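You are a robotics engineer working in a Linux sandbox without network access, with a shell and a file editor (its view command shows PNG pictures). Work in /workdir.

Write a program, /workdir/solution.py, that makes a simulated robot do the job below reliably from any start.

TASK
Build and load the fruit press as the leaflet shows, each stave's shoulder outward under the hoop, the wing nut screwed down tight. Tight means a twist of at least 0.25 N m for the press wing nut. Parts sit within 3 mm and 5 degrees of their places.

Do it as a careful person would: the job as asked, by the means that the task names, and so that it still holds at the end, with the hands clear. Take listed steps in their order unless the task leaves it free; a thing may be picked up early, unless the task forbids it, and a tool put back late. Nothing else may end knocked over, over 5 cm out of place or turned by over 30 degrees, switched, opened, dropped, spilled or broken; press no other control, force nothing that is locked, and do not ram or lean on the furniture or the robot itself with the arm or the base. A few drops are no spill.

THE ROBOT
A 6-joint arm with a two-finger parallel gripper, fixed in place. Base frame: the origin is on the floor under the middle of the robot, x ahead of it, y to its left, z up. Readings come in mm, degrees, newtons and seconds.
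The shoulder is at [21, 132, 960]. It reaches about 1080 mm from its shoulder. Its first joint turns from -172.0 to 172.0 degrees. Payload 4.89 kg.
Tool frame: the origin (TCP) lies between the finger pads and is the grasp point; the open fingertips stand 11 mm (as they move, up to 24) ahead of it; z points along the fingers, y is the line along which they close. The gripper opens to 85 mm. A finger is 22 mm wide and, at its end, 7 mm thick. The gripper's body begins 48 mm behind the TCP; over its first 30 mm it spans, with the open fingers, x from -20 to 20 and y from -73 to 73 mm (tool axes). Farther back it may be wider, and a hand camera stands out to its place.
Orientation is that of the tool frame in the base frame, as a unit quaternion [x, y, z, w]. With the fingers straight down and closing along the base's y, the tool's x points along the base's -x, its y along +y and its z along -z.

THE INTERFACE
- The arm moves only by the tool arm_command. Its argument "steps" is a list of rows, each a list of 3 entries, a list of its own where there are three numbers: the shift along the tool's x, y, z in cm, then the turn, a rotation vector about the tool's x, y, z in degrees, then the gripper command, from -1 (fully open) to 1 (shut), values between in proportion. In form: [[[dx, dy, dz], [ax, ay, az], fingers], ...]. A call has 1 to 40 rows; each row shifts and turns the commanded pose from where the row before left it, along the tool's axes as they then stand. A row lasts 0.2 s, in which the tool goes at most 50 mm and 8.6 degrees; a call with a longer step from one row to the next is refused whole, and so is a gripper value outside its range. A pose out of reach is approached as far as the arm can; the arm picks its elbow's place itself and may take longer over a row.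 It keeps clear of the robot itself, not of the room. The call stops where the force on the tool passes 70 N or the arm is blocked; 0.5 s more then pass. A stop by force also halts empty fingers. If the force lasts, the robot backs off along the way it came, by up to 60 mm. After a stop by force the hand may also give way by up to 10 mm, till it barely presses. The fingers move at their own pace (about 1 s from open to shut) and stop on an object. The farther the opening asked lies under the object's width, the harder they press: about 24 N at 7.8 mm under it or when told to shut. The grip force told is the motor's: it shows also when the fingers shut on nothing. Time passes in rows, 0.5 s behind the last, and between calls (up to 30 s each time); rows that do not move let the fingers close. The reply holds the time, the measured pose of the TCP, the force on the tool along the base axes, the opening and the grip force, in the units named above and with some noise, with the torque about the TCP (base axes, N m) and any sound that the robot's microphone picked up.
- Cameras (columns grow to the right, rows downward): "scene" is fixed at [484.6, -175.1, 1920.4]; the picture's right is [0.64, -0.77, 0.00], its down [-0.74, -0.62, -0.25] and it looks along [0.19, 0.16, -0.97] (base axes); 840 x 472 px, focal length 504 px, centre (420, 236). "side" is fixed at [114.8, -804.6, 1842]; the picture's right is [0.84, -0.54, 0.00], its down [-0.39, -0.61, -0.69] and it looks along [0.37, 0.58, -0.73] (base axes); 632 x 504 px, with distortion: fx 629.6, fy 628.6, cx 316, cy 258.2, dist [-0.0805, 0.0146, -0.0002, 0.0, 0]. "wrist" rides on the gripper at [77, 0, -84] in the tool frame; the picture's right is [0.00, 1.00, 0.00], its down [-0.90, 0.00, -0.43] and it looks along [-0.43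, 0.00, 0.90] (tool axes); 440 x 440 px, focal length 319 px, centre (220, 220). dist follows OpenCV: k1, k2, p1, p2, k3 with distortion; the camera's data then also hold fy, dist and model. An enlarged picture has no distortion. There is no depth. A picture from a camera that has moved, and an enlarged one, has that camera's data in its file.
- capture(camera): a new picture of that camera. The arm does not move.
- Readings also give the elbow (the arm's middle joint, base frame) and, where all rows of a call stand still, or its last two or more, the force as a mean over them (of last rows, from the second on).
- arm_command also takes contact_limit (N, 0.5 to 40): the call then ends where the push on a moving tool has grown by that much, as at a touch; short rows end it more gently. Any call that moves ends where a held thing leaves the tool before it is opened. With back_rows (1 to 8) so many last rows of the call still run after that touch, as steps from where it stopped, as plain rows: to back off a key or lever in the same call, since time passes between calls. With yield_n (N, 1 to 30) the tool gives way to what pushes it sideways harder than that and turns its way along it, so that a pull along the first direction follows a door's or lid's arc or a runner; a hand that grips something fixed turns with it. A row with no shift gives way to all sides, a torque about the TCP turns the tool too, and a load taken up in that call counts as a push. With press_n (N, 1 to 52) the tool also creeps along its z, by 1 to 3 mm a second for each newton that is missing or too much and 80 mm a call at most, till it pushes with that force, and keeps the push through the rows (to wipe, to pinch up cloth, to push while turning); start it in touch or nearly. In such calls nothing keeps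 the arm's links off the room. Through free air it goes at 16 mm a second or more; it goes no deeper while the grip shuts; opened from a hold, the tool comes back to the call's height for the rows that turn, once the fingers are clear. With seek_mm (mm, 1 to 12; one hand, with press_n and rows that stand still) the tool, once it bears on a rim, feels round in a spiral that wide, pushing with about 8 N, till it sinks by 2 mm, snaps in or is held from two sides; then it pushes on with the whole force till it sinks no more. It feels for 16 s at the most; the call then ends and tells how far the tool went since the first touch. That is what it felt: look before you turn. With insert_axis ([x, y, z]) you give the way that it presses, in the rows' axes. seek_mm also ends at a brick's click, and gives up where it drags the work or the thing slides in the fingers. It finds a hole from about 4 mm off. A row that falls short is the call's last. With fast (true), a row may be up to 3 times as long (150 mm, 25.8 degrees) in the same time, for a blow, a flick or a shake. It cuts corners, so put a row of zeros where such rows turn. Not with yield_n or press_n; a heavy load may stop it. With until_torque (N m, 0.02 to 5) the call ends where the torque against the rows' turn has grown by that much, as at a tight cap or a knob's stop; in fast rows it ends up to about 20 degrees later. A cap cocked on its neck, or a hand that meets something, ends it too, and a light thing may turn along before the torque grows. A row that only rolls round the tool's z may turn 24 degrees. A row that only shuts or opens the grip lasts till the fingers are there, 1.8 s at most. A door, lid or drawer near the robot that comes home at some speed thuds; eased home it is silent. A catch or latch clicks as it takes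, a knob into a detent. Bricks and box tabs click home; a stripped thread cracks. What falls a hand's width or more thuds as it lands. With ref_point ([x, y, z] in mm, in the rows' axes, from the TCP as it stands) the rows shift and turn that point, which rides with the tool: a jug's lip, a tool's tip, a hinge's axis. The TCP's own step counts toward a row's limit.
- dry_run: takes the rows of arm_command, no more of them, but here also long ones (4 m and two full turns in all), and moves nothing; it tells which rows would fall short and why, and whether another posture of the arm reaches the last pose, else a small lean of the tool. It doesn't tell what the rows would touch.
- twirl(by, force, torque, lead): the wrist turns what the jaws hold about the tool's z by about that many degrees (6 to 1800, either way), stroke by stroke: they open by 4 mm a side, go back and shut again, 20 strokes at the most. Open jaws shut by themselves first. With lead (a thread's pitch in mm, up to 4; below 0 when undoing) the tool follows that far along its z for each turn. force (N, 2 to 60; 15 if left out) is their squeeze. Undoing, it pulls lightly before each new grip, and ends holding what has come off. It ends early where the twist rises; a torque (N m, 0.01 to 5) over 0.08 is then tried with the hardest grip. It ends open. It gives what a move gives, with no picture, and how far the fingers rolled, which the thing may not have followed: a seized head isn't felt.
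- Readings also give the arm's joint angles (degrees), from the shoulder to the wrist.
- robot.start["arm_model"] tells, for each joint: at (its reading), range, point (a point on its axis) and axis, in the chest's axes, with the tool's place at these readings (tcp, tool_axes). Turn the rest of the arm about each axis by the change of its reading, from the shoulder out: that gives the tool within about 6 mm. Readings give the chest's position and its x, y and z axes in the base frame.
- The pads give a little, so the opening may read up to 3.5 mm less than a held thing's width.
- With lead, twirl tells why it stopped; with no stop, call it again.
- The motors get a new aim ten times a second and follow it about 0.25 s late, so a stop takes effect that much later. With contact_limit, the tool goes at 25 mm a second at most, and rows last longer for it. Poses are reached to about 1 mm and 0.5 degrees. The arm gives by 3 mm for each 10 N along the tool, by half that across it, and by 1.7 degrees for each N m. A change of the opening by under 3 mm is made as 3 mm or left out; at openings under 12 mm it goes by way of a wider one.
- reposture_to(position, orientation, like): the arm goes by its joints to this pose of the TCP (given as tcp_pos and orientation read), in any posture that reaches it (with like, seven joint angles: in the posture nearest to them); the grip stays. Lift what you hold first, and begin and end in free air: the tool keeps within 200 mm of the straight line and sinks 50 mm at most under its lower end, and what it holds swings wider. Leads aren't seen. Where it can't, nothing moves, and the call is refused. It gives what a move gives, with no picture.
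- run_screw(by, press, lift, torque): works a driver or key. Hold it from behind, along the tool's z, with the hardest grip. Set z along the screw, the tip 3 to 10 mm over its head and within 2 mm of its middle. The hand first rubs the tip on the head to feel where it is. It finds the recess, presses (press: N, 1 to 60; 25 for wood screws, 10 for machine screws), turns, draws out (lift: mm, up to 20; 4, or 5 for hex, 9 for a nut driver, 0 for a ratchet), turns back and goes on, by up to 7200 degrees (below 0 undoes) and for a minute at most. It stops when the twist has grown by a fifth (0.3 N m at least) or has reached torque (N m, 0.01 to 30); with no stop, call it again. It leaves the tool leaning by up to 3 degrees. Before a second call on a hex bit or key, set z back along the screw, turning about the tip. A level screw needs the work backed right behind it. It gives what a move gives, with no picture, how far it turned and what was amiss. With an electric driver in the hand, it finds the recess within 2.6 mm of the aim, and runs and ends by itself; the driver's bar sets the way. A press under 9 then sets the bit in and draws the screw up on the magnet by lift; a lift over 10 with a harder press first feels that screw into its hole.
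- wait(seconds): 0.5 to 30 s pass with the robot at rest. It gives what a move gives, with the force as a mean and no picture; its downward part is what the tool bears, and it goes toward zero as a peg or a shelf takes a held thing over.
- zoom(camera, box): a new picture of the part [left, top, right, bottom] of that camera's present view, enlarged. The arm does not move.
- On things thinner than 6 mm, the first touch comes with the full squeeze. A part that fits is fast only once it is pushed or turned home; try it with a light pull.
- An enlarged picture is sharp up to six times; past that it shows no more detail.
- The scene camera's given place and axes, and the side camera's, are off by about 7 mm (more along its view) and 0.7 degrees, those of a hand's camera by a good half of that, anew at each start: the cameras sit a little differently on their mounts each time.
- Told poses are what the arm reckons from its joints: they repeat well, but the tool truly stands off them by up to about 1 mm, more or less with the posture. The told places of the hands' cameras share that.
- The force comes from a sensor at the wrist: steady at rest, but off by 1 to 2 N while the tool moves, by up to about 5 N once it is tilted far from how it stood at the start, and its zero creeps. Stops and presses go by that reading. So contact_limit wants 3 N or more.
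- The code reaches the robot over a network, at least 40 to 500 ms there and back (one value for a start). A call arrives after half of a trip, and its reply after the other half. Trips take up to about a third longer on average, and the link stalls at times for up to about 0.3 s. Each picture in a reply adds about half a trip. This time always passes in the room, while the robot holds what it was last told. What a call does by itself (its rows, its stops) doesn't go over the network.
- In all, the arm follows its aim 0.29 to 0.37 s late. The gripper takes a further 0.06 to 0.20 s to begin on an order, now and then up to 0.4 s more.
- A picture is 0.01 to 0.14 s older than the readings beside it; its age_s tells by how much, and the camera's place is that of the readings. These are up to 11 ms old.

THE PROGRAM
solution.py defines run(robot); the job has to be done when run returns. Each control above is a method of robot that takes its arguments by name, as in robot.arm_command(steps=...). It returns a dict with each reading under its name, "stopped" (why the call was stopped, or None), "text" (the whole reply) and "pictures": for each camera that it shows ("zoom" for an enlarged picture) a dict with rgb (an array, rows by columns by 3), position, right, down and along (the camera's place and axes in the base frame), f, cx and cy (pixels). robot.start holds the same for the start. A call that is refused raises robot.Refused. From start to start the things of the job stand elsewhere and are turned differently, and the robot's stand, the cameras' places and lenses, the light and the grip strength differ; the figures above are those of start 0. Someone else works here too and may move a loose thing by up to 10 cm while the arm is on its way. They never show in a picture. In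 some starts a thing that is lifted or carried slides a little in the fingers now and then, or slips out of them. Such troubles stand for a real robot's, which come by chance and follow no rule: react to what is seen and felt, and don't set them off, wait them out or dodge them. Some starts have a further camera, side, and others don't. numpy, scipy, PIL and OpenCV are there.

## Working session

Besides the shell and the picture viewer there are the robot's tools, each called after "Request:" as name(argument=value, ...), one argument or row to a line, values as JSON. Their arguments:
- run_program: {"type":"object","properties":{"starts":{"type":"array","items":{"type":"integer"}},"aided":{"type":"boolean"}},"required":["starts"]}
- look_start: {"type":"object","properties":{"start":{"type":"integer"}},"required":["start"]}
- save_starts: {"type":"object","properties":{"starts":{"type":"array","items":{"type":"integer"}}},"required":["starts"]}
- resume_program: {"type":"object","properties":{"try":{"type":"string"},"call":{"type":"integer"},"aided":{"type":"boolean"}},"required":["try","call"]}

Start 0 reads:
time_s: 0.0
tcp_pos: [467.8, 260.7, 1203.8]
orientation: [0.0, 1.0, 0.0, 0.0]
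ft_force: [0.0, 0.0, 0.0]
wrist_torque: [0.0, 0.0, 0.0]
grip_width: 85.2
finger_force: 0.1
joint angles: [16.5, -3.0, 0.0, 84.0, 81.0, 90.0, 16.5]
elbow: [37.1, 0.0, 1383.8]
chest position: [-0.0, 0.1, 960.0]
chest axes: [[1.0, 0.0, 0.0], [0.0, 1.0, 0.0], [0.0, 0.0, 1.0]]
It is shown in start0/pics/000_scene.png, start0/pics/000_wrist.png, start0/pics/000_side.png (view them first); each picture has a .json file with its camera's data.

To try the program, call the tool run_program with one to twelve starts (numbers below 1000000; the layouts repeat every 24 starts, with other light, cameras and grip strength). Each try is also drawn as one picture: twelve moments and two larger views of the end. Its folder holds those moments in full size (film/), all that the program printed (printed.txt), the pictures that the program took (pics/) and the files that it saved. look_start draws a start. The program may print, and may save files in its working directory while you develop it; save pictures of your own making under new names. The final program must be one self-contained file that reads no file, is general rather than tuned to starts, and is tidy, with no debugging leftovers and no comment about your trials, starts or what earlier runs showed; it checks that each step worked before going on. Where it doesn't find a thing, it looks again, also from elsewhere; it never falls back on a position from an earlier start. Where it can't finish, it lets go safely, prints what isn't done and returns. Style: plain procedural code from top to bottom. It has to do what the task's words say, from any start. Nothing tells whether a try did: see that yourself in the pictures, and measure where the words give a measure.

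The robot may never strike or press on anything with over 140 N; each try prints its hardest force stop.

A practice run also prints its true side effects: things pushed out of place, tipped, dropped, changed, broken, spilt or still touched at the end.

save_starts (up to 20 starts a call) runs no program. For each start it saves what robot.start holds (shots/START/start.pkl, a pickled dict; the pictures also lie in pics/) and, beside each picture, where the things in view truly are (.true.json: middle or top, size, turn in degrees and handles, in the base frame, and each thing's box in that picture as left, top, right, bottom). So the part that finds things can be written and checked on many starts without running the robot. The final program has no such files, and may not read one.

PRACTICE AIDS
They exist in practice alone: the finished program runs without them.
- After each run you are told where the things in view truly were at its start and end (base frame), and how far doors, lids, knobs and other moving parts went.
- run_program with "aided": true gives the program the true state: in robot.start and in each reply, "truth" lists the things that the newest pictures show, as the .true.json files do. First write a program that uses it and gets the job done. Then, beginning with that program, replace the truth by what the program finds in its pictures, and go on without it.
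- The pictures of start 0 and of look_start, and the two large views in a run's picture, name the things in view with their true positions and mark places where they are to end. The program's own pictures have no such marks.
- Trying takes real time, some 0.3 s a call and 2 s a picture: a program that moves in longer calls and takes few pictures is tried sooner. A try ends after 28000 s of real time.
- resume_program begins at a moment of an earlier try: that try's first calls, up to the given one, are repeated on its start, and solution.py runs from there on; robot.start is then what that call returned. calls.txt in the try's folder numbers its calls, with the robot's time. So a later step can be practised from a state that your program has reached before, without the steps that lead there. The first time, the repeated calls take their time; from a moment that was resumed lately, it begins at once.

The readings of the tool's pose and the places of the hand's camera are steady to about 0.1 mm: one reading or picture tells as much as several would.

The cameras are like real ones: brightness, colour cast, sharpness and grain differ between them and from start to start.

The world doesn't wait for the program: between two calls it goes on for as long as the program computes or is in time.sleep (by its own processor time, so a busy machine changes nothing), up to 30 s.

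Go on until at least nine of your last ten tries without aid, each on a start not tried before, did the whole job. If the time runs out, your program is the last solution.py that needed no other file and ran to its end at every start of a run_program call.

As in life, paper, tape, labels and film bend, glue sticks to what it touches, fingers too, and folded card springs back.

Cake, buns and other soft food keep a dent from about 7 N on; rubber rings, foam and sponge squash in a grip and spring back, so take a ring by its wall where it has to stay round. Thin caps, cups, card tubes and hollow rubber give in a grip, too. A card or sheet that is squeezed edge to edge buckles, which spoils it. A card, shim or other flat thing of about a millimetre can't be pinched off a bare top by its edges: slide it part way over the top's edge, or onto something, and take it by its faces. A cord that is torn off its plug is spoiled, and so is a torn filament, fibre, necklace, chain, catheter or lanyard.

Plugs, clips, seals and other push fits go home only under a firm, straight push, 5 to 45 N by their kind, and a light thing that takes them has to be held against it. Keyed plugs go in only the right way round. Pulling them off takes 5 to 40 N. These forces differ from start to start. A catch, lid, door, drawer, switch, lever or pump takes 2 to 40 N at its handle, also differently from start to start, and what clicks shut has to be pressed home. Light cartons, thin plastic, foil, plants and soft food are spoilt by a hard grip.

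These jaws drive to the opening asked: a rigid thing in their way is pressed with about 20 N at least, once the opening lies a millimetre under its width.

```bash
cd /workdir; ls -laR . | head -50; cat start0/pics/*.json; nproc; free -g; python3 -V; python3 -c "import cv2, scipy, numpy; print(cv2.__version__, scipy.__version__, numpy.__version__)"
```

```text
.:
total 16
drwxr-xr-x  4 agent agent 4096 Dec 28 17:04 .
drwxr-xr-x 22 root  root  4096 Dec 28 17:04 ..
drwxr-xr-x  2 agent agent 4096 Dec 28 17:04 pics
drwxr-xr-x  3 agent agent 4096 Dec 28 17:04 start0

./pics:
total 8
drwxr-xr-x 2 agent agent 4096 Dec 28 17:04 .
drwxr-xr-x 4 agent agent 4096 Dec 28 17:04 ..

./start0:
total 12
drwxr-xr-x 3 agent agent 4096 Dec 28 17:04 .
drwxr-xr-x 4 agent agent 4096 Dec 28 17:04 ..
drwxr-xr-x 2 agent agent 4096 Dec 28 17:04 pics

./start0/pics:
total 1324
drwxr-xr-x 2 agent agent   4096 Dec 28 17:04 .
drwxr-xr-x 3 agent agent   4096 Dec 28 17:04 ..
-rw-r--r-- 1 agent agent    197 Jan  1  1970 000_scene.json
-rw-r--r-- 1 agent agent 573967 Jan  1  1970 000_scene.png
-rw-r--r-- 1 agent agent    272 Jan  1  1970 000_side.json
-rw-r--r-- 1 agent agent 444866 Jan  1  1970 000_side.png
-rw-r--r-- 1 agent agent    187 Jan  1  1970 000_wrist.json
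-rw-r--r-- 1 agent agent 309501 Jan  1  1970 000_wrist.png
{"position": [484.6, -175.1, 1920.4], "right": [0.6389, -0.7693, 0.0], "down": [-0.7446, -0.6183, -0.2515], "along": [0.1935, 0.1607, -0.9679], "f": 503.9, "cx": 420.0, "cy": 236.0, "age_s": 0.085}{"position": [114.8, -804.6, 1842.0], "right": [0.8406, -0.5417, 0.0], "down": [-0.3942, -0.6117, -0.6859], "along": [0.3716, 0.5766, -0.7277], "f": 629.6, "cx": 316.0, "cy": 258.2, "fy": 628.6, "dist": [-0.0805, 0.0146, -0.0002, 0.0, 0], "model": "radial", "age_s": 0.06}{"position": [390.9, 260.5, 1286.3], "right": [-0.0001, 1.0, 0.0], "down": [0.9027, 0.0001, 0.4303], "along": [0.4303, 0.0, -0.9027], "f": 318.9, "cx": 220.0, "cy": 220.0, "age_s": 0.045}2
               total        used        free      shared  buff/cache   available
Mem:               3           0           3           0           0           3
Swap:              0           0           0
Python 3.13.15
4.12.0 1.16.1 2.3.5
```

View /workdir/start0/pics/000_scene.png

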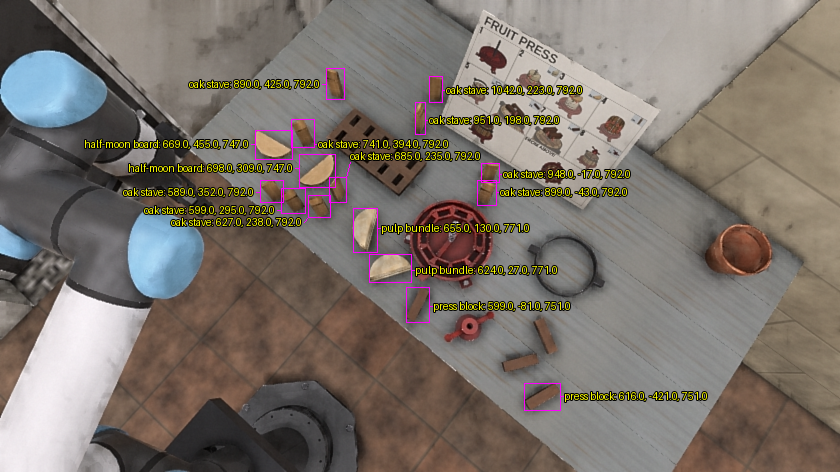

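View /workdir/start0/pics/000_wrist.png

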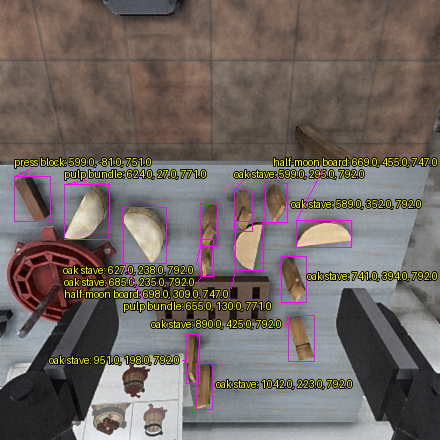

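View /workdir/start0/pics/000_side.png

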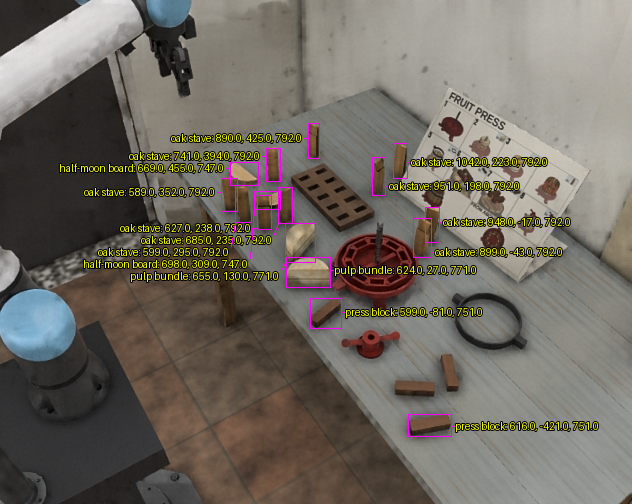

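Request:
save_starts(
  starts=[0,1,2,3,4,5,6,7,8,9,10,11],
)

```text
shots/0: start.pkl, pics/000_scene.true.json, pics/000_wrist.true.json, pics/000_side.true.json
shots/1: start.pkl, pics/000_scene.true.json, pics/000_wrist.true.json, pics/000_side.true.json
shots/2: start.pkl, pics/000_scene.true.json, pics/000_wrist.true.json, pics/000_side.true.json
shots/3: start.pkl, pics/000_scene.true.json, pics/000_wrist.true.json, pics/000_side.true.json
shots/4: start.pkl, pics/000_scene.true.json, pics/000_wrist.true.json, pics/000_side.true.json
shots/5: start.pkl, pics/000_scene.true.json, pics/000_wrist.true.json, pics/000_side.true.json
shots/6: start.pkl, pics/000_scene.true.json, pics/000_wrist.true.json, pics/000_side.true.json
shots/7: start.pkl, pics/000_scene.true.json, pics/000_wrist.true.json, pics/000_side.true.json
shots/8: start.pkl, pics/000_scene.true.json, pics/000_wrist.true.json, pics/000_side.true.json
shots/9: start.pkl, pics/000_scene.true.json, pics/000_wrist.true.json, pics/000_side.true.json
shots/10: start.pkl, pics/000_scene.true.json, pics/000_wrist.true.json, pics/000_side.true.json
shots/11: start.pkl, pics/000_scene.true.json, pics/000_wrist.true.json, pics/000_side.true.json
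```

```bash
cd /workdir; ls shots/0/pics; python3 -c "
import pickle,json
d=pickle.load(open('shots/0/start.pkl','rb'))
for k,v in d.items():
    if k=='pictures':
        for c,p in v.items(): print(c,{a:(b if a!='rgb' else b.shape) for a,b in p.items()})
    else: print(k,v)
for c in ['scene','wrist','side']:
  t=json.load(open('shots/0/pics/000_%s.true.json'%c))
  print(c)
  if isinstance(t,dict):
    for k,v in t.items():
      if isinstance(v,list):
        for x in v: print(x)
      else: print(k,v)
  else:
    for x in t: print(x)
"
```

```text
000_scene.json
000_scene.png
000_scene.true.json
000_side.json
000_side.png
000_side.true.json
000_wrist.json
000_wrist.png
000_wrist.true.json
stopped None
text time_s: 0.0
tcp_pos: [467.8, 260.7, 1203.8]
orientation: [0.0, 1.0, 0.0, 0.0]
ft_force: [0.0, 0.0, 0.0]
wrist_torque: [0.0, 0.0, 0.0]
grip_width: 85.2
finger_force: 0.1
joint angles: [16.5, -3.0, 0.0, 84.0, 81.0, 90.0, 16.5]
elbow: [37.1, 0.0, 1383.8]
chest position: [-0.0, 0.1, 960.0]
chest axes: [[1.0, 0.0, 0.0], [0.0, 1.0, 0.0], [0.0, 0.0, 1.0]]
time_s 0.0
tcp_pos [467.8, 260.7, 1203.8]
orientation [0.0, 1.0, 0.0, 0.0]
ft_force [0.0, 0.0, 0.0]
wrist_torque [0.0, 0.0, 0.0]
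grip_width 85.2
finger_force 0.1
joint angles [16.5, -3.0, 0.0, 84.0, 81.0, 90.0, 16.5]
elbow [37.1, 0.0, 1383.8]
chest position [-0.0, 0.1, 960.0]
chest axes [[1.0, 0.0, 0.0], [0.0, 1.0, 0.0], [0.0, 0.0, 1.0]]
scene {'position': array([ 484.6, -175.1, 1920.4]), 'right': array([ 0.6389, -0.7693,  0.    ]), 'down': array([-0.7446, -0.6183, -0.2515]), 'along': array([ 0.1935,  0.1607, -0.9679]), 'f': 503.9, 'cx': 420.0, 'cy': 236.0, 'age_s': 0.085, 'rgb': (472, 840, 3)}
wrist {'position': array([ 390.9,  260.5, 1286.3]), 'right': array([-1.e-04,  1.e+00,  0.e+00]), 'down': array([9.027e-01, 1.000e-04, 4.303e-01]), 'along': array([ 0.4303,  0.    , -0.9027]), 'f': 318.9, 'cx': 220.0, 'cy': 220.0, 'age_s': 0.045, 'rgb': (440, 440, 3)}
side {'position': array([ 114.8, -804.6, 1842. ]), 'right': array([ 0.8406, -0.5417,  0.    ]), 'down': array([-0.3942, -0.6117, -0.6859]), 'along': array([ 0.3716,  0.5766, -0.7277]), 'f': 629.6, 'cx': 316.0, 'cy': 258.2, 'fy': 628.6, 'dist': array([-0.0805,  0.0146, -0.0002,  0.    ,  0.    ]), 'model': 'radial', 'age_s': 0.06, 'rgb': (504, 632, 3)}
arm_model {'at': [16.53, -3.03, 0.0, 84.02, 81.04, 90.01, 16.5], 'range': [[-170.0, 170.0], [-95.0, 112.0], [0.0, 0.0], [2.0, 164.0], [-66.0, 273.0], [-170.0, 170.0], [-175.0, 175.0]], 'point': [[60.0, 0.0, 0.0], [20.7, 132.3, 0.0], [20.7, 132.3, 0.0], [36.5, 0.3, 424.4], [407.7, 110.5, 485.7], [371.5, 232.3, 485.7], [467.5, 260.7, 385.8]], 'axis': [[0.0, 0.0, 1.0], [-0.2846, 0.9586, 0.0], [0.0, 0.0, 0.0], [-0.2846, 0.9586, 0.0], [0.2846, -0.9586, 0.0], [-0.9586, -0.2846, -0.0008], [0.0008, 0.0001, -1.0]], 'slides': [False, False, False, False, False, False, False], 'tcp': [467.6, 260.7, 243.8], 'tool_axes': [[-1.0, -0.0006, -0.0008], [-0.0006, 1.0, 0.0001], [0.0008, 0.0001, -1.0]]}
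scene
time_s 0.0
{'name': 'oak stave', 'centre': [899.0, -43.0, 792.0], 'size': [14.0, 30.0, 105.0], 'yaw': -165.0, 'tilt': 0, 'foot_top_z': [740.0, 845.0], 'box': [477, 180, 496, 205]}
{'name': 'oak stave', 'centre': [1042.0, 223.0, 792.0], 'size': [14.0, 30.0, 105.0], 'yaw': 26.0, 'tilt': 0, 'foot_top_z': [740.0, 845.0], 'box': [429, 76, 442, 102]}
{'name': 'oak stave', 'centre': [627.0, 238.0, 792.0], 'size': [14.0, 30.0, 105.0], 'yaw': -121.0, 'tilt': 0, 'foot_top_z': [740.0, 845.0], 'box': [308, 195, 330, 217]}
{'name': 'oak stave', 'centre': [741.0, 394.0, 792.0], 'size': [14.0, 30.0, 105.0], 'yaw': -116.0, 'tilt': 0, 'foot_top_z': [740.0, 845.0], 'box': [291, 119, 314, 147]}
{'name': 'oak stave', 'centre': [951.0, 198.0, 792.0], 'size': [14.0, 30.0, 105.0], 'yaw': -75.0, 'tilt': 0, 'foot_top_z': [740.0, 845.0], 'box': [415, 102, 425, 134]}
{'name': 'oak stave', 'centre': [685.0, 235.0, 792.0], 'size': [14.0, 30.0, 105.0], 'yaw': 98.0, 'tilt': 0, 'foot_top_z': [740.0, 845.0], 'box': [329, 177, 346, 202]}
{'name': 'oak stave', 'centre': [599.0, 295.0, 792.0], 'size': [14.0, 30.0, 105.0], 'yaw': -109.0, 'tilt': 0, 'foot_top_z': [740.0, 845.0], 'box': [281, 188, 305, 213]}
{'name': 'oak stave', 'centre': [890.0, 425.0, 792.0], 'size': [14.0, 30.0, 105.0], 'yaw': -161.0, 'tilt': 0, 'foot_top_z': [740.0, 845.0], 'box': [326, 68, 344, 99]}
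{'name': 'oak stave', 'centre': [589.0, 352.0, 792.0], 'size': [14.0, 30.0, 105.0], 'yaw': 65.0, 'tilt': 0, 'foot_top_z': [740.0, 845.0], 'box': [260, 180, 283, 202]}
{'name': 'oak stave', 'centre': [948.0, -17.0, 792.0], 'size': [14.0, 30.0, 105.0], 'yaw': 33.0, 'tilt': 0, 'foot_top_z': [740.0, 845.0], 'box': [481, 163, 499, 182]}
{'name': 'pulp bundle', 'centre': [624.0, 27.0, 771.0], 'size': [41.0, 98.0, 62.0], 'yaw': 57.0, 'tilt': 0, 'foot_top_z': [740.0, 802.0], 'box': [369, 254, 411, 282]}
{'name': 'half-moon board', 'centre': [698.0, 309.0, 747.0], 'size': [44.0, 105.0, 14.0], 'yaw': -98.0, 'tilt': 0, 'foot_top_z': [740.0, 754.0], 'box': [299, 154, 335, 187]}
{'name': 'pulp bundle', 'centre': [655.0, 130.0, 771.0], 'size': [41.0, 98.0, 62.0], 'yaw': 116.0, 'tilt': 0, 'foot_top_z': [740.0, 802.0], 'box': [353, 208, 377, 252]}
{'name': 'half-moon board', 'centre': [669.0, 455.0, 747.0], 'size': [44.0, 105.0, 14.0], 'yaw': -172.0, 'tilt': 0, 'foot_top_z': [740.0, 754.0], 'box': [255, 130, 292, 159]}
{'name': 'press block', 'centre': [616.0, -421.0, 751.0], 'size': [78.0, 22.0, 22.0], 'yaw': 158.0, 'tilt': 0, 'foot_top_z': [740.0, 762.0], 'box': [524, 383, 560, 410]}
{'name': 'press block', 'centre': [599.0, -81.0, 751.0], 'size': [78.0, 22.0, 22.0], 'yaw': 13.0, 'tilt': 0, 'foot_top_z': [740.0, 762.0], 'box': [406, 287, 429, 322]}
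wrist
time_s 0.0
{'name': 'oak stave', 'centre': [899.0, -43.0, 792.0], 'size': [14.0, 30.0, 105.0], 'yaw': -165.0, 'tilt': 0, 'foot_top_z': [740.0, 845.0]}
{'name': 'oak stave', 'centre': [1042.0, 223.0, 792.0], 'size': [14.0, 30.0, 105.0], 'yaw': 26.0, 'tilt': 0, 'foot_top_z': [740.0, 845.0], 'box': [196, 363, 212, 409]}
{'name': 'oak stave', 'centre': [627.0, 238.0, 792.0], 'size': [14.0, 30.0, 105.0], 'yaw': -121.0, 'tilt': 0, 'foot_top_z': [740.0, 845.0], 'box': [200, 203, 217, 246]}
{'name': 'oak stave', 'centre': [741.0, 394.0, 792.0], 'size': [14.0, 30.0, 105.0], 'yaw': -116.0, 'tilt': 0, 'foot_top_z': [740.0, 845.0], 'box': [281, 256, 306, 302]}
{'name': 'oak stave', 'centre': [951.0, 198.0, 792.0], 'size': [14.0, 30.0, 105.0], 'yaw': -75.0, 'tilt': 0, 'foot_top_z': [740.0, 845.0], 'box': [186, 334, 199, 383]}
{'name': 'oak stave', 'centre': [685.0, 235.0, 792.0], 'size': [14.0, 30.0, 105.0], 'yaw': 98.0, 'tilt': 0, 'foot_top_z': [740.0, 845.0], 'box': [201, 239, 213, 276]}
{'name': 'oak stave', 'centre': [599.0, 295.0, 792.0], 'size': [14.0, 30.0, 105.0], 'yaw': -109.0, 'tilt': 0, 'foot_top_z': [740.0, 845.0], 'box': [234, 189, 252, 231]}
{'name': 'oak stave', 'centre': [890.0, 425.0, 792.0], 'size': [14.0, 30.0, 105.0], 'yaw': -161.0, 'tilt': 0, 'foot_top_z': [740.0, 845.0], 'box': [288, 315, 314, 361]}
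{'name': 'oak stave', 'centre': [589.0, 352.0, 792.0], 'size': [14.0, 30.0, 105.0], 'yaw': 65.0, 'tilt': 0, 'foot_top_z': [740.0, 845.0], 'box': [265, 183, 287, 222]}
{'name': 'oak stave', 'centre': [948.0, -17.0, 792.0], 'size': [14.0, 30.0, 105.0], 'yaw': 33.0, 'tilt': 0, 'foot_top_z': [740.0, 845.0]}
{'name': 'pulp bundle', 'centre': [624.0, 27.0, 771.0], 'size': [41.0, 98.0, 62.0], 'yaw': 57.0, 'tilt': 0, 'foot_top_z': [740.0, 802.0], 'box': [64, 184, 109, 239]}
{'name': 'half-moon board', 'centre': [698.0, 309.0, 747.0], 'size': [44.0, 105.0, 14.0], 'yaw': -98.0, 'tilt': 0, 'foot_top_z': [740.0, 754.0], 'box': [235, 221, 263, 270]}
{'name': 'pulp bundle', 'centre': [655.0, 130.0, 771.0], 'size': [41.0, 98.0, 62.0], 'yaw': 116.0, 'tilt': 0, 'foot_top_z': [740.0, 802.0], 'box': [123, 207, 166, 263]}
{'name': 'half-moon board', 'centre': [669.0, 455.0, 747.0], 'size': [44.0, 105.0, 14.0], 'yaw': -172.0, 'tilt': 0, 'foot_top_z': [740.0, 754.0], 'box': [296, 220, 351, 247]}
{'name': 'press block', 'centre': [616.0, -421.0, 751.0], 'size': [78.0, 22.0, 22.0], 'yaw': 158.0, 'tilt': 0, 'foot_top_z': [740.0, 762.0]}
{'name': 'press block', 'centre': [599.0, -81.0, 751.0], 'size': [78.0, 22.0, 22.0], 'yaw': 13.0, 'tilt': 0, 'foot_top_z': [740.0, 762.0], 'box': [14, 176, 50, 221]}
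side
time_s 0.0
{'name': 'oak stave', 'centre': [899.0, -43.0, 792.0], 'size': [14.0, 30.0, 105.0], 'yaw': -165.0, 'tilt': 0, 'foot_top_z': [740.0, 845.0], 'box': [413, 218, 431, 257]}
{'name': 'oak stave', 'centre': [1042.0, 223.0, 792.0], 'size': [14.0, 30.0, 105.0], 'yaw': 26.0, 'tilt': 0, 'foot_top_z': [740.0, 845.0], 'box': [393, 143, 407, 178]}
{'name': 'oak stave', 'centre': [627.0, 238.0, 792.0], 'size': [14.0, 30.0, 105.0], 'yaw': -121.0, 'tilt': 0, 'foot_top_z': [740.0, 845.0], 'box': [257, 195, 271, 229]}
{'name': 'oak stave', 'centre': [741.0, 394.0, 792.0], 'size': [14.0, 30.0, 105.0], 'yaw': -116.0, 'tilt': 0, 'foot_top_z': [740.0, 845.0], 'box': [266, 148, 280, 181]}
{'name': 'oak stave', 'centre': [951.0, 198.0, 792.0], 'size': [14.0, 30.0, 105.0], 'yaw': -75.0, 'tilt': 0, 'foot_top_z': [740.0, 845.0], 'box': [372, 157, 385, 195]}
{'name': 'oak stave', 'centre': [685.0, 235.0, 792.0], 'size': [14.0, 30.0, 105.0], 'yaw': 98.0, 'tilt': 0, 'foot_top_z': [740.0, 845.0], 'box': [278, 187, 292, 223]}
{'name': 'oak stave', 'centre': [599.0, 295.0, 792.0], 'size': [14.0, 30.0, 105.0], 'yaw': -109.0, 'tilt': 0, 'foot_top_z': [740.0, 845.0], 'box': [235, 185, 251, 222]}
{'name': 'oak stave', 'centre': [890.0, 425.0, 792.0], 'size': [14.0, 30.0, 105.0], 'yaw': -161.0, 'tilt': 0, 'foot_top_z': [740.0, 845.0], 'box': [308, 123, 319, 158]}
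{'name': 'oak stave', 'centre': [589.0, 352.0, 792.0], 'size': [14.0, 30.0, 105.0], 'yaw': 65.0, 'tilt': 0, 'foot_top_z': [740.0, 845.0], 'box': [221, 178, 237, 211]}
{'name': 'oak stave', 'centre': [948.0, -17.0, 792.0], 'size': [14.0, 30.0, 105.0], 'yaw': 33.0, 'tilt': 0, 'foot_top_z': [740.0, 845.0], 'box': [425, 207, 439, 242]}
{'name': 'pulp bundle', 'centre': [624.0, 27.0, 771.0], 'size': [41.0, 98.0, 62.0], 'yaw': 57.0, 'tilt': 0, 'foot_top_z': [740.0, 802.0], 'box': [286, 257, 330, 287]}
{'name': 'half-moon board', 'centre': [698.0, 309.0, 747.0], 'size': [44.0, 105.0, 14.0], 'yaw': -98.0, 'tilt': 0, 'foot_top_z': [740.0, 754.0], 'box': [254, 191, 280, 209]}
{'name': 'pulp bundle', 'centre': [655.0, 130.0, 771.0], 'size': [41.0, 98.0, 62.0], 'yaw': 116.0, 'tilt': 0, 'foot_top_z': [740.0, 802.0], 'box': [285, 223, 315, 262]}
{'name': 'half-moon board', 'centre': [669.0, 455.0, 747.0], 'size': [44.0, 105.0, 14.0], 'yaw': -172.0, 'tilt': 0, 'foot_top_z': [740.0, 754.0], 'box': [230, 162, 258, 185]}
{'name': 'press block', 'centre': [616.0, -421.0, 751.0], 'size': [78.0, 22.0, 22.0], 'yaw': 158.0, 'tilt': 0, 'foot_top_z': [740.0, 762.0], 'box': [408, 414, 451, 436]}
{'name': 'press block', 'centre': [599.0, -81.0, 751.0], 'size': [78.0, 22.0, 22.0], 'yaw': 13.0, 'tilt': 0, 'foot_top_z': [740.0, 762.0], 'box': [310, 298, 341, 328]}
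```

```bash
cd /workdir; python3 -c "
from PIL import Image
import os
for k in range(2):
  W=Image.new('RGB',(840*2,472*3))
  for i in range(6):
    W.paste(Image.open('shots/%d/pics/000_scene.png'%(i+6*k)).resize((840,472)),(840*(i%2),472*(i//2)))
  W.save('m%d.png'%k)
"
python3 -c "
import pickle,json
for i in range(12):
  d=pickle.load(open('/workdir/shots/%d/start.pkl'%i,'rb'))
  print(i,d['tcp_pos'],d['chest position'],d['joint angles'],{c:(p['rgb'].shape,p['f'],p['position'].tolist(),p.get('dist')) for c,p in d['pictures'].items()})
"
```

```text
0 [467.8, 260.7, 1203.8] [-0.0, 0.1, 960.0] [16.5, -3.0, 0.0, 84.0, 81.0, 90.0, 16.5] {'scene': ((472, 840, 3), 503.9, [484.6, -175.1, 1920.4], None), 'wrist': ((440, 440, 3), 318.9, [390.9, 260.5, 1286.3], None), 'side': ((504, 632, 3), 629.6, [114.8, -804.6, 1842.0], array([-0.0805,  0.0146, -0.0002,  0.    ,  0.    ]))}
1 [549.9, -53.9, 1121.9] [0.2, -0.1, 960.0] [-22.1, -2.4, 0.0, 95.5, 93.2, 89.9, -22.0] {'scene': ((472, 840, 3), 422.1, [720.5, -218.2, 2024.0], None), 'wrist': ((440, 440, 3), 318.9, [472.6, -53.7, 1205.2], None), 'side': ((504, 632, 3), 414.4, [533.9, -796.6, 1763.2], array([-0.0805,  0.0146, -0.0002,  0.    ,  0.    ]))}
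2 [502.8, -246.8, 1140.3] [0.0, -0.2, 960.0] [-44.5, -0.4, 0.0, 90.8, 90.4, 90.0, -45.0] {'scene': ((472, 840, 3), 648.4, [433.4, 103.6, 2000.8], None), 'wrist': ((440, 440, 3), 318.9, [426.4, -247.5, 1222.9], None), 'side': ((504, 632, 3), 629.6, [151.8, 996.7, 1788.6], array([-0.0805,  0.0146, -0.0002,  0.    ,  0.    ]))}
3 [393.8, 279.9, 1172.7] [-0.1, 0.1, 960.0] [22.1, -10.3, 0.0, 94.9, 84.6, 90.0, 22.1] {'scene': ((472, 840, 3), 484.2, [379.4, -236.1, 1946.2], None), 'wrist': ((440, 440, 3), 318.9, [317.0, 280.2, 1255.8], None), 'side': ((504, 632, 3), 442.7, [306.0, -761.5, 1529.1], array([-0.0805,  0.0146, -0.0002,  0.    ,  0.    ]))}
4 [318.7, 332.6, 1108.6] [-0.1, 0.2, 960.1] [33.6, -12.4, 0.0, 106.0, 93.5, 90.0, 33.5] {'scene': ((472, 840, 3), 342.8, [690.2, -207.3, 2028.7], None), 'wrist': ((440, 440, 3), 318.9, [241.6, 332.6, 1191.5], None), 'side': ((504, 632, 3), 489.7, [276.0, 599.2, 1616.1], array([-0.0805,  0.0146, -0.0002,  0.    ,  0.    ]))}
5 [360.0, -314.8, 1195.9] [0.0, 0.1, 959.9] [-64.3, -9.9, 0.0, 91.2, 81.1, 90.0, -64.4] {'scene': ((472, 840, 3), 565.6, [285.7, 185.7, 1968.4], None), 'wrist': ((440, 440, 3), 318.9, [283.3, -315.4, 1278.7], None), 'side': ((504, 632, 3), 629.6, [124.5, 925.4, 1863.6], array([-0.0805,  0.0146, -0.0002,  0.    ,  0.    ]))}
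6 [483.7, -279.4, 1203.5] [-0.1, 0.2, 960.0] [-48.7, 0.3, 0.0, 80.8, 81.1, 90.0, -48.8] {'scene': ((472, 840, 3), 403.8, [574.8, -207.7, 1954.9], None), 'wrist': ((440, 440, 3), 318.9, [407.2, -279.2, 1285.4], None), 'side': ((504, 632, 3), 629.6, [356.4, 832.2, 1951.9], array([-0.0805,  0.0146, -0.0002,  0.    ,  0.    ]))}
7 [500.2, -253.8, 1196.4] [0.0, 0.1, 960.3] [-45.3, 0.2, 0.0, 81.9, 82.2, 90.0, -45.2] {'scene': ((472, 840, 3), 561.9, [409.5, 187.9, 1979.7], None), 'wrist': ((440, 440, 3), 318.9, [423.3, -253.8, 1279.7], None), 'side': ((504, 632, 3), 629.6, [297.9, 864.1, 2005.7], array([-0.0805,  0.0146, -0.0002,  0.    ,  0.    ]))}
8 [599.3, 33.5, 1146.2] [0.0, -0.0, 960.0] [-10.9, 4.2, 0.0, 85.2, 89.4, 89.9, -10.8] {'scene': ((472, 840, 3), 476.4, [442.5, 151.6, 1911.9], None), 'wrist': ((440, 440, 3), 318.9, [522.1, 33.5, 1228.8], None), 'side': ((504, 632, 3), 629.6, [217.8, 876.6, 1788.6], array([-0.0805,  0.0146, -0.0002,  0.    ,  0.    ]))}
9 [630.4, -48.1, 1104.3] [0.1, 0.3, 960.0] [-18.4, 9.0, 0.0, 85.9, 94.8, 90.0, -18.4] {'scene': ((472, 840, 3), 405.5, [805.8, -373.9, 1921.6], None), 'wrist': ((440, 440, 3), 318.9, [553.6, -48.1, 1187.3], None), 'side': ((504, 632, 3), 466.8, [537.1, 698.2, 1664.2], array([-0.0805,  0.0146, -0.0002,  0.    ,  0.    ]))}
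10 [413.6, 180.8, 1105.6] [-0.0, 0.0, 960.0] [7.4, -16.1, 0.0, 109.1, 93.1, 90.1, 7.4] {'scene': ((472, 840, 3), 648.4, [466.2, 93.2, 1942.6], None), 'wrist': ((440, 440, 3), 318.9, [336.9, 180.9, 1188.6], None), 'side': ((504, 632, 3), 452.5, [290.6, -661.1, 1587.5], array([-0.0805,  0.0146, -0.0002,  0.    ,  0.    ]))}
11 [485.8, 311.1, 1114.2] [0.1, -0.1, 960.0] [21.5, 2.6, 0.0, 91.6, 94.2, 90.1, 21.6] {'scene': ((472, 840, 3), 516.3, [488.0, -244.2, 1951.4], None), 'wrist': ((440, 440, 3), 318.9, [409.0, 311.3, 1197.3], None), 'side': ((504, 632, 3), 510.7, [500.0, 532.9, 1811.5], array([-0.0805,  0.0146, -0.0002,  0.    ,  0.    ]))}
```

View /workdir/m0.png

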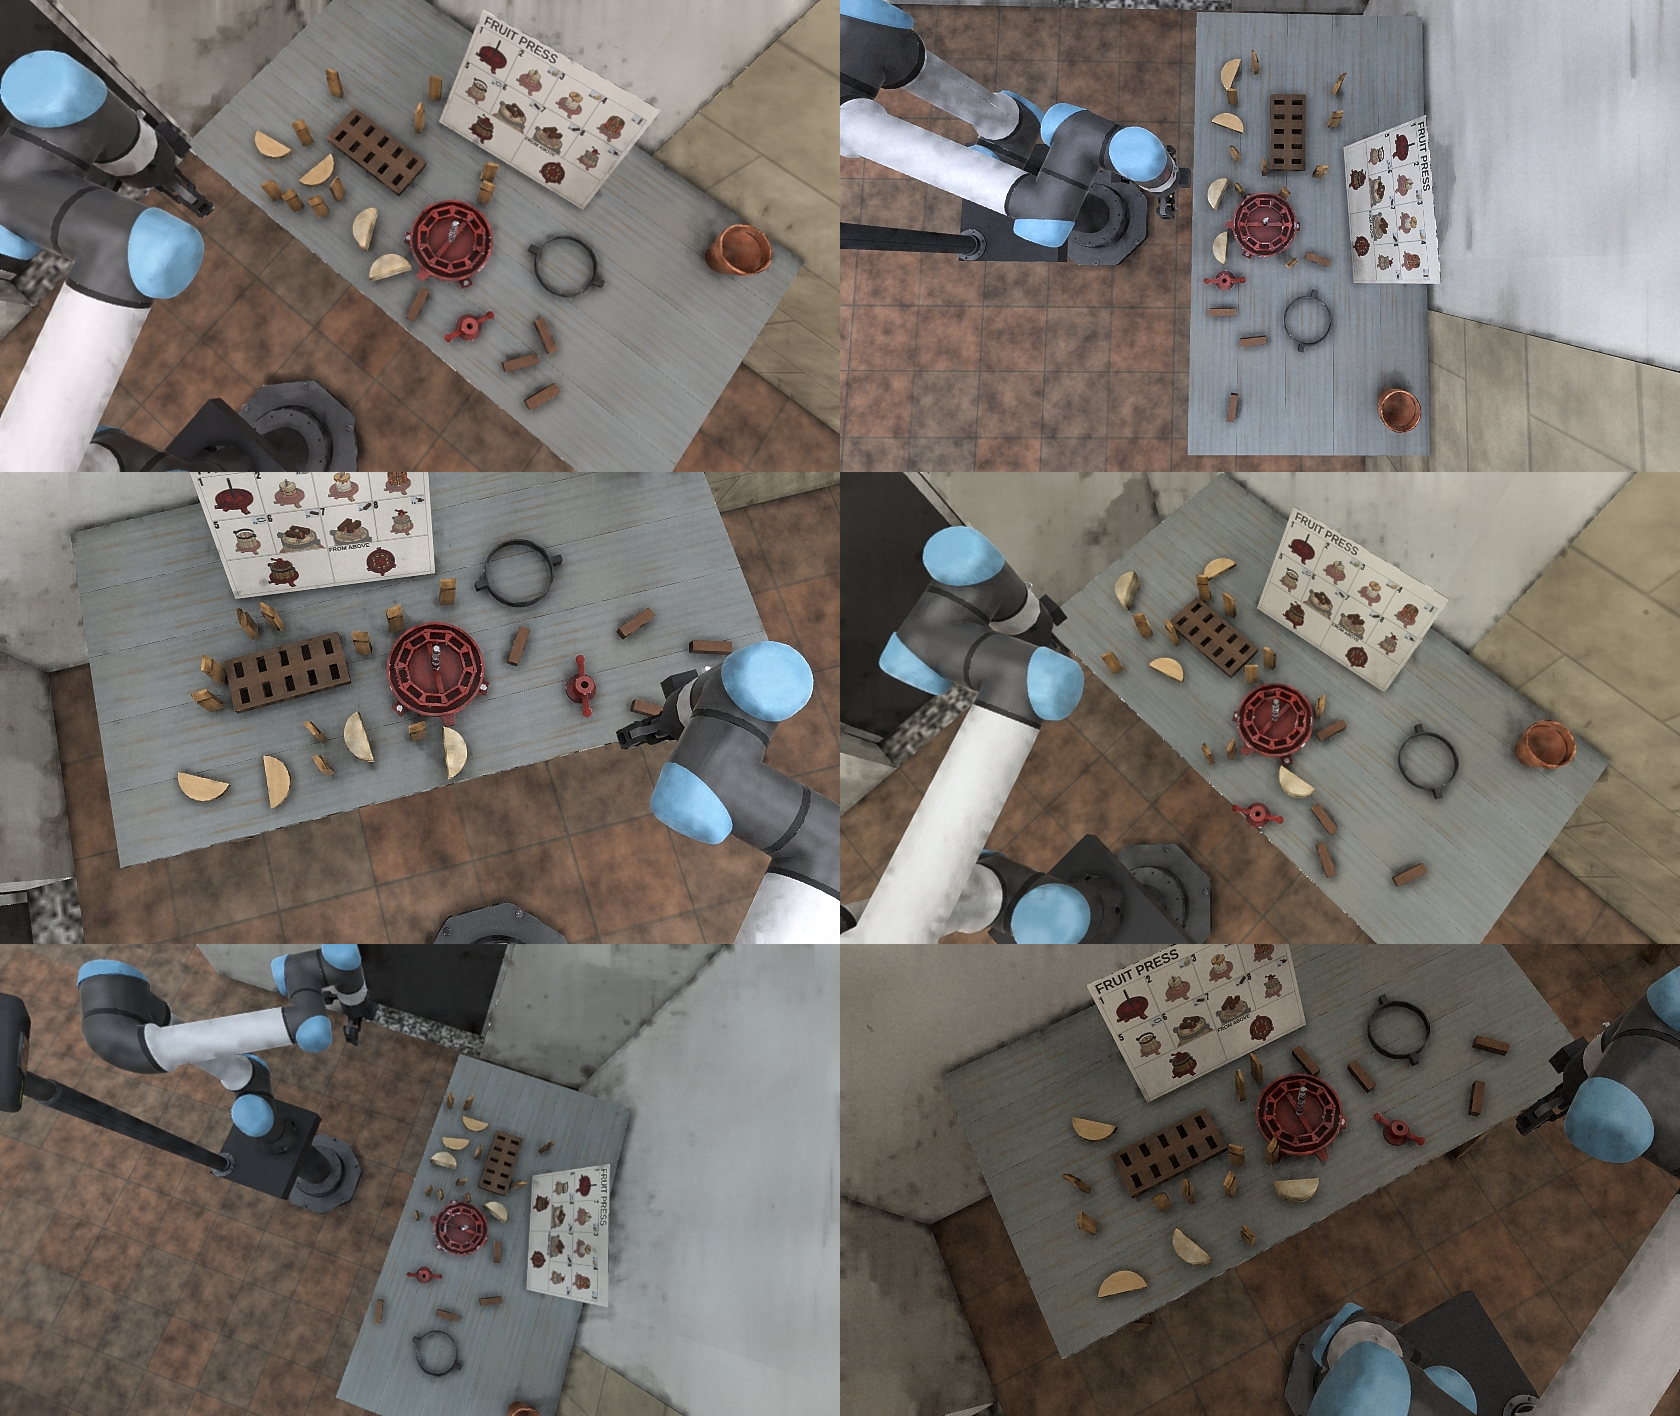

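View /workdir/m1.png

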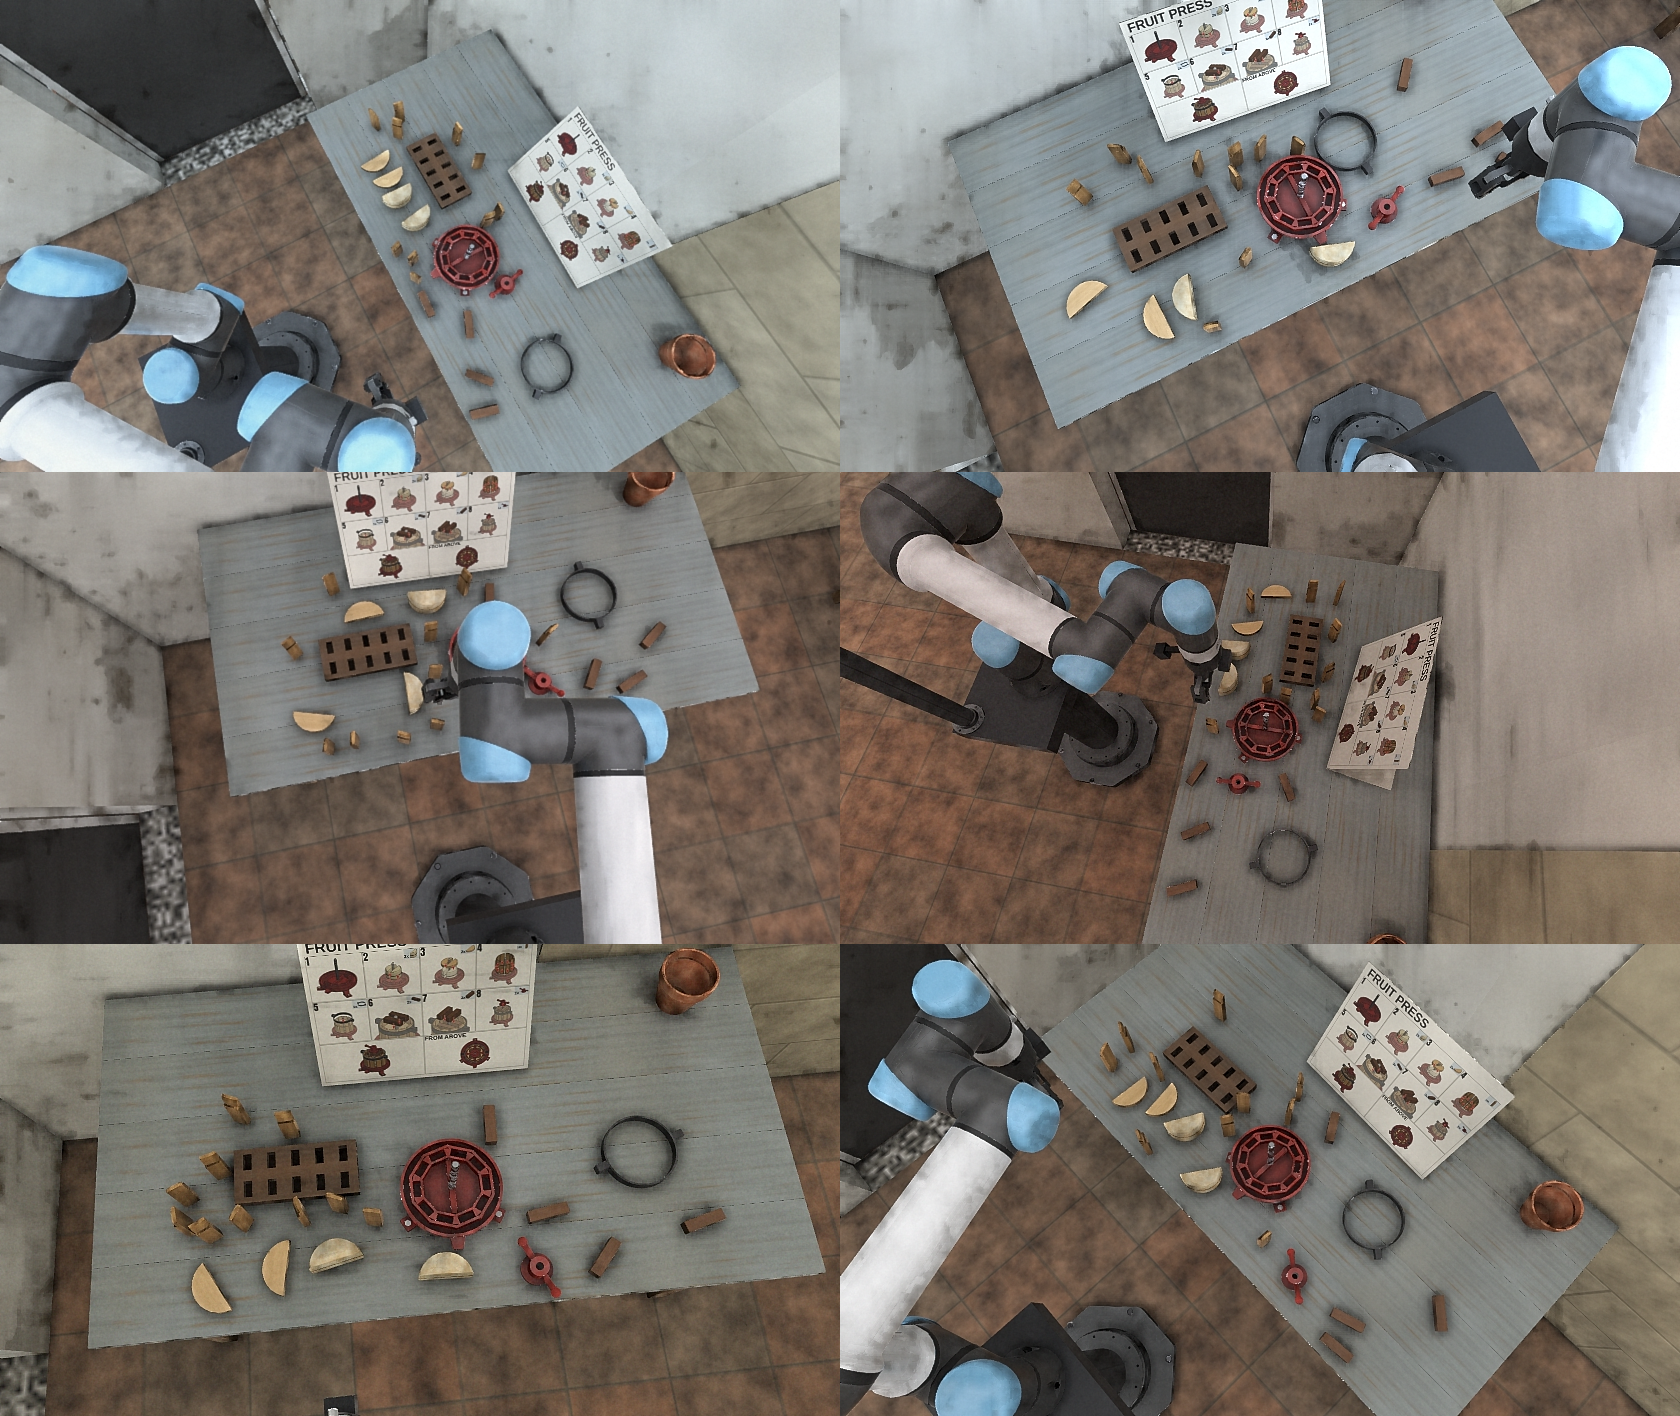

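```bash
cd /workdir; cat > lib0.py <<'EOF'
import numpy as np, cv2, pickle
from scipy.spatial.transform import Rotation as Rot
from PIL import Image
S={}
def upd(r):
    S['p']=np.array(r['tcp_pos'],float); S['R']=Rot.from_quat(r['orientation']).as_matrix(); S['r']=r
    return r
def down(yaw=0,pitch=0):
    return Rot.from_euler('z',yaw,degrees=True).as_matrix()@np.diag([-1.,1,-1])@Rot.from_euler('y',pitch,degrees=True).as_matrix()
def rows_to(p0,R0,p,R,g,step=45,turn=8):
    rv=Rot.from_matrix(R0.T@R).as_rotvec()
    n=int(max(1,np.ceil(np.linalg.norm(p-p0)/step),np.ceil(np.degrees(np.linalg.norm(rv))/turn)))
    rows=[];Rc=R0
    for i in range(n):
        rows.append([(Rc.T@(p-p0)/n/10).tolist(),np.degrees(rv/n).tolist(),g])
        Rc=Rc@Rot.from_rotvec(rv/n).as_matrix()
    return rows
def go(robot,p,R,g=-1,step=45,**kw):
    rows=rows_to(S['p'],S['R'],np.array(p,float),R,g,step)
    for i in range(0,len(rows),40):
        r=upd(robot.arm_command(steps=rows[i:i+40],**kw))
    return r
def save(name,pic):
    Image.fromarray(pic['rgb']).save(name+'.png')
    pickle.dump(pic,open(name+'.pkl','wb'))
EOF
cat lib0.py > solution.py; cat >> solution.py <<'EOF'
def run(robot):
    upd(robot.start)
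    print(robot.start.keys())
    print(robot.start.get('truth'))
    r=robot.zoom(camera='scene',box=[440,0,670,215]); print(r['text']); print({k:v for k,v in r['pictures']['zoom'].items() if k!='rgb'}, r['pictures']['zoom']['rgb'].shape); save('z_leaf',r['pictures']['zoom'])
    r=go(robot,[800,-50,1100],down(0,-20)); print(r['text'], r['pictures'].keys(), r.keys())
    r=robot.capture(camera='wrist'); save('w_leaf',r['pictures']['wrist'])
    for i in range(3):
        for j in range(3):
            r=robot.zoom(camera='wrist',box=[j*140,i*110,j*140+160,i*110+160]); save('w_leaf%d%d'%(i,j),r['pictures']['zoom'])
    print({k:v for k,v in r['pictures']['zoom'].items() if k!='rgb'}, r['pictures']['zoom']['rgb'].shape)
    r=go(robot,[760,0,1000],down(0,0)); print(r['text'])
    r=robot.capture(camera='wrist'); save('w_base',r['pictures']['wrist'])
    r=robot.zoom(camera='wrist',box=[110,0,330,220]); save('w_basez',r['pictures']['zoom'])
EOF
```

```text
(no output)
```

Request:
run_program(
  starts=[0],
  aided=true,
)

```text
start 0: the program ran to its end; ended at 14 s after 15 calls; force stops 0; side effects: none; picture: runs/002_start0/film.png
truly, at the start (base frame, mm): oak stave middle [899.0, -43.0, 792.0], turned -165.0 degrees; oak stave middle [1042.0, 223.0, 792.0], turned 26.0 degrees; oak stave middle [627.0, 238.0, 792.0], turned -121.0 degrees; oak stave middle [741.0, 394.0, 792.0], turned -116.0 degrees; oak stave middle [951.0, 198.0, 792.0], turned -75.0 degrees; oak stave middle [685.0, 235.0, 792.0], turned 98.0 degrees; oak stave middle [599.0, 295.0, 792.0], turned -109.0 degrees; oak stave middle [890.0, 425.0, 792.0], turned -161.0 degrees; oak stave middle [589.0, 352.0, 792.0], turned 65.0 degrees; oak stave middle [948.0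, -17.0, 792.0], turned 33.0 degrees; pulp bundle middle [624.0, 27.0, 771.0], turned 57.0 degrees; half-moon board middle [698.0, 309.0, 747.0], turned -98.0 degrees; pulp bundle middle [655.0, 130.0, 771.0], turned 116.0 degrees; half-moon board middle [669.0, 455.0, 747.0], turned -172.0 degrees; press block middle [616.0, -421.0, 751.0], turned 158.0 degrees; press block middle [599.0, -81.0, 751.0], turned 13.0 degrees
truly, at the end (base frame, mm): oak stave middle [899.0, -43.0, 792.0], turned -165.0 degrees; oak stave middle [1042.0, 223.0, 792.0], turned 26.0 degrees; oak stave middle [627.0, 238.0, 792.0], turned -121.0 degrees; oak stave middle [741.0, 394.0, 792.0], turned -116.0 degrees; oak stave middle [951.0, 198.0, 792.0], turned -75.0 degrees; oak stave middle [685.0, 235.0, 792.0], turned 98.0 degrees; oak stave middle [599.0, 295.0, 792.0], turned -109.0 degrees; oak stave middle [890.0, 425.0, 792.0], turned -161.0 degrees; oak stave middle [589.0, 352.0, 792.0], turned 65.0 degrees; oak stave middle [948.0, -17.0, 792.0], turned 33.0 degrees; pulp bundle middle [624.0, 27.0, 771.0], turned 57.0 degrees; half-moon board middle [698.0, 309.0, 747.0], turned -98.0 degrees; pulp bundle middle [655.0, 130.0, 771.0], turned 116.0 degrees; half-moon board middle [669.0, 455.0, 747.0], turned -172.0 degrees; press block middle [616.0, -421.0, 751.0], turned 158.0 degrees; press block middle [599.0, -81.0, 751.0], turned 13.0 degrees
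pulp bundle', 'centre': [624.0, 27.0, 771.0], 'size': [41.0, 98.0, 62.0], 'yaw': 57.0, 'tilt': 0, 'foot_top_z': [740.0, 802.0]}, {'name': 'half-moon board', 'centre': [698.0, 309.0, 747.0], 'size': [44.0, 105.0, 14.0], 'yaw': -98.0, 'tilt': 0, 'foot_top_z': [740.0, 754.0]}, {'name': 'pulp bundle', 'centre': [655.0, 130.0, 771.0], 'size': [41.0, 98.0, 62.0], 'yaw': 116.0, 'tilt': 0, 'foot_top_z': [740.0, 802.0]}, {'name': 'half-moon board', 'centre': [669.0, 455.0, 747.0], 'size': [44.0, 105.0, 14.0], 'yaw': -172.0, 'tilt': 0, 'foot_top_z': [740.0, 754.0]}, {'name': 'press block', 'centre': [616.0, -421.0, 751.0], 'size': [78.0, 22.0, 22.0], 'yaw': 158.0, 'tilt': 0, 'foot_top_z': [740.0, 762.0]}, {'name': 'press block', 'centre': [599.0, -81.0, 751.0], 'size': [78.0, 22.0, 22.0], 'yaw': 13.0, 'tilt': 0, 'foot_top_z': [740.0, 762.0]}]
2.20 times; it has an f, cx and cy of its own
{'position': array([ 484.6, -175.1, 1920.4]), 'right': array([ 0.6389, -0.7693,  0.    ]), 'down': array([-0.7446, -0.6183, -0.2515]), 'along': array([ 0.1935,  0.1607, -0.9679]), 'f': 1106.2, 'cx': 123.6, 'cy': 518.1, 'age_s': 0.085} (472, 840, 3)
time_s: 4.5
tcp_pos: [800.1, -49.2, 1100.4]
orientation: [-0.001, 0.985, -0.001, 0.173]
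ft_force: [0.2, -0.3, -0.5]
wrist_torque: [0.05, 0.02, 0.02]
grip_width: 85.2
finger_force: 0.1
joint angles: [-16.0, 22.6, 0.0, 75.7, 117.6, 84.7, -15.2]
elbow: [218.9, -38.1, 1351.9]
joints allow a turn about the tool's z of: [190.0, -160.0]
chest position: [-0.0, 0.1, 960.0]
chest axes: [[1.0, 0.0, 0.0], [0.0, 1.0, 0.0], [0.0, 0.0, 1.0]] dict_keys([]) dict_keys(['stopped', 'text', 'time_s', 'tcp_pos', 'orientation', 'ft_force', 'wrist_torque', 'grip_width', 'finger_force', 'joint angles', 'elbow', "joints allow a turn about the tool's z of", 'chest position', 'chest axes', 'truth', 'pictures'])
{'position': array([ 698.6,  -48.7, 1152.2]), 'right': array([-0.001 ,  1.    , -0.0023]), 'down': array([0.7032, 0.0024, 0.7109]), 'along': array([ 0.711 , -0.0009, -0.7032]), 'f': 877.1, 'cx': -165.0, 'cy': 0.0, 'age_s': 0.042} (440, 440, 3)
time_s: 12.8
tcp_pos: [760.2, -0.3, 999.8]
orientation: [0.0, 1.0, 0.002, 0.001]
ft_force: [0.6, -0.3, 0.0]
wrist_torque: [0.03, 0.11, 0.02]
grip_width: 85.2
finger_force: 0.1
joint angles: [-11.2, 28.9, 0.0, 74.5, 103.4, 89.7, -11.1]
elbow: [263.1, -32.9, 1332.0]
joints allow a turn about the tool's z of: [180.0, -160.0]
chest position: [-0.0, 0.1, 960.0]
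chest axes: [[1.0, 0.0, 0.0], [0.0, 1.0, 0.0], [0.0, 0.0, 1.0]]
```

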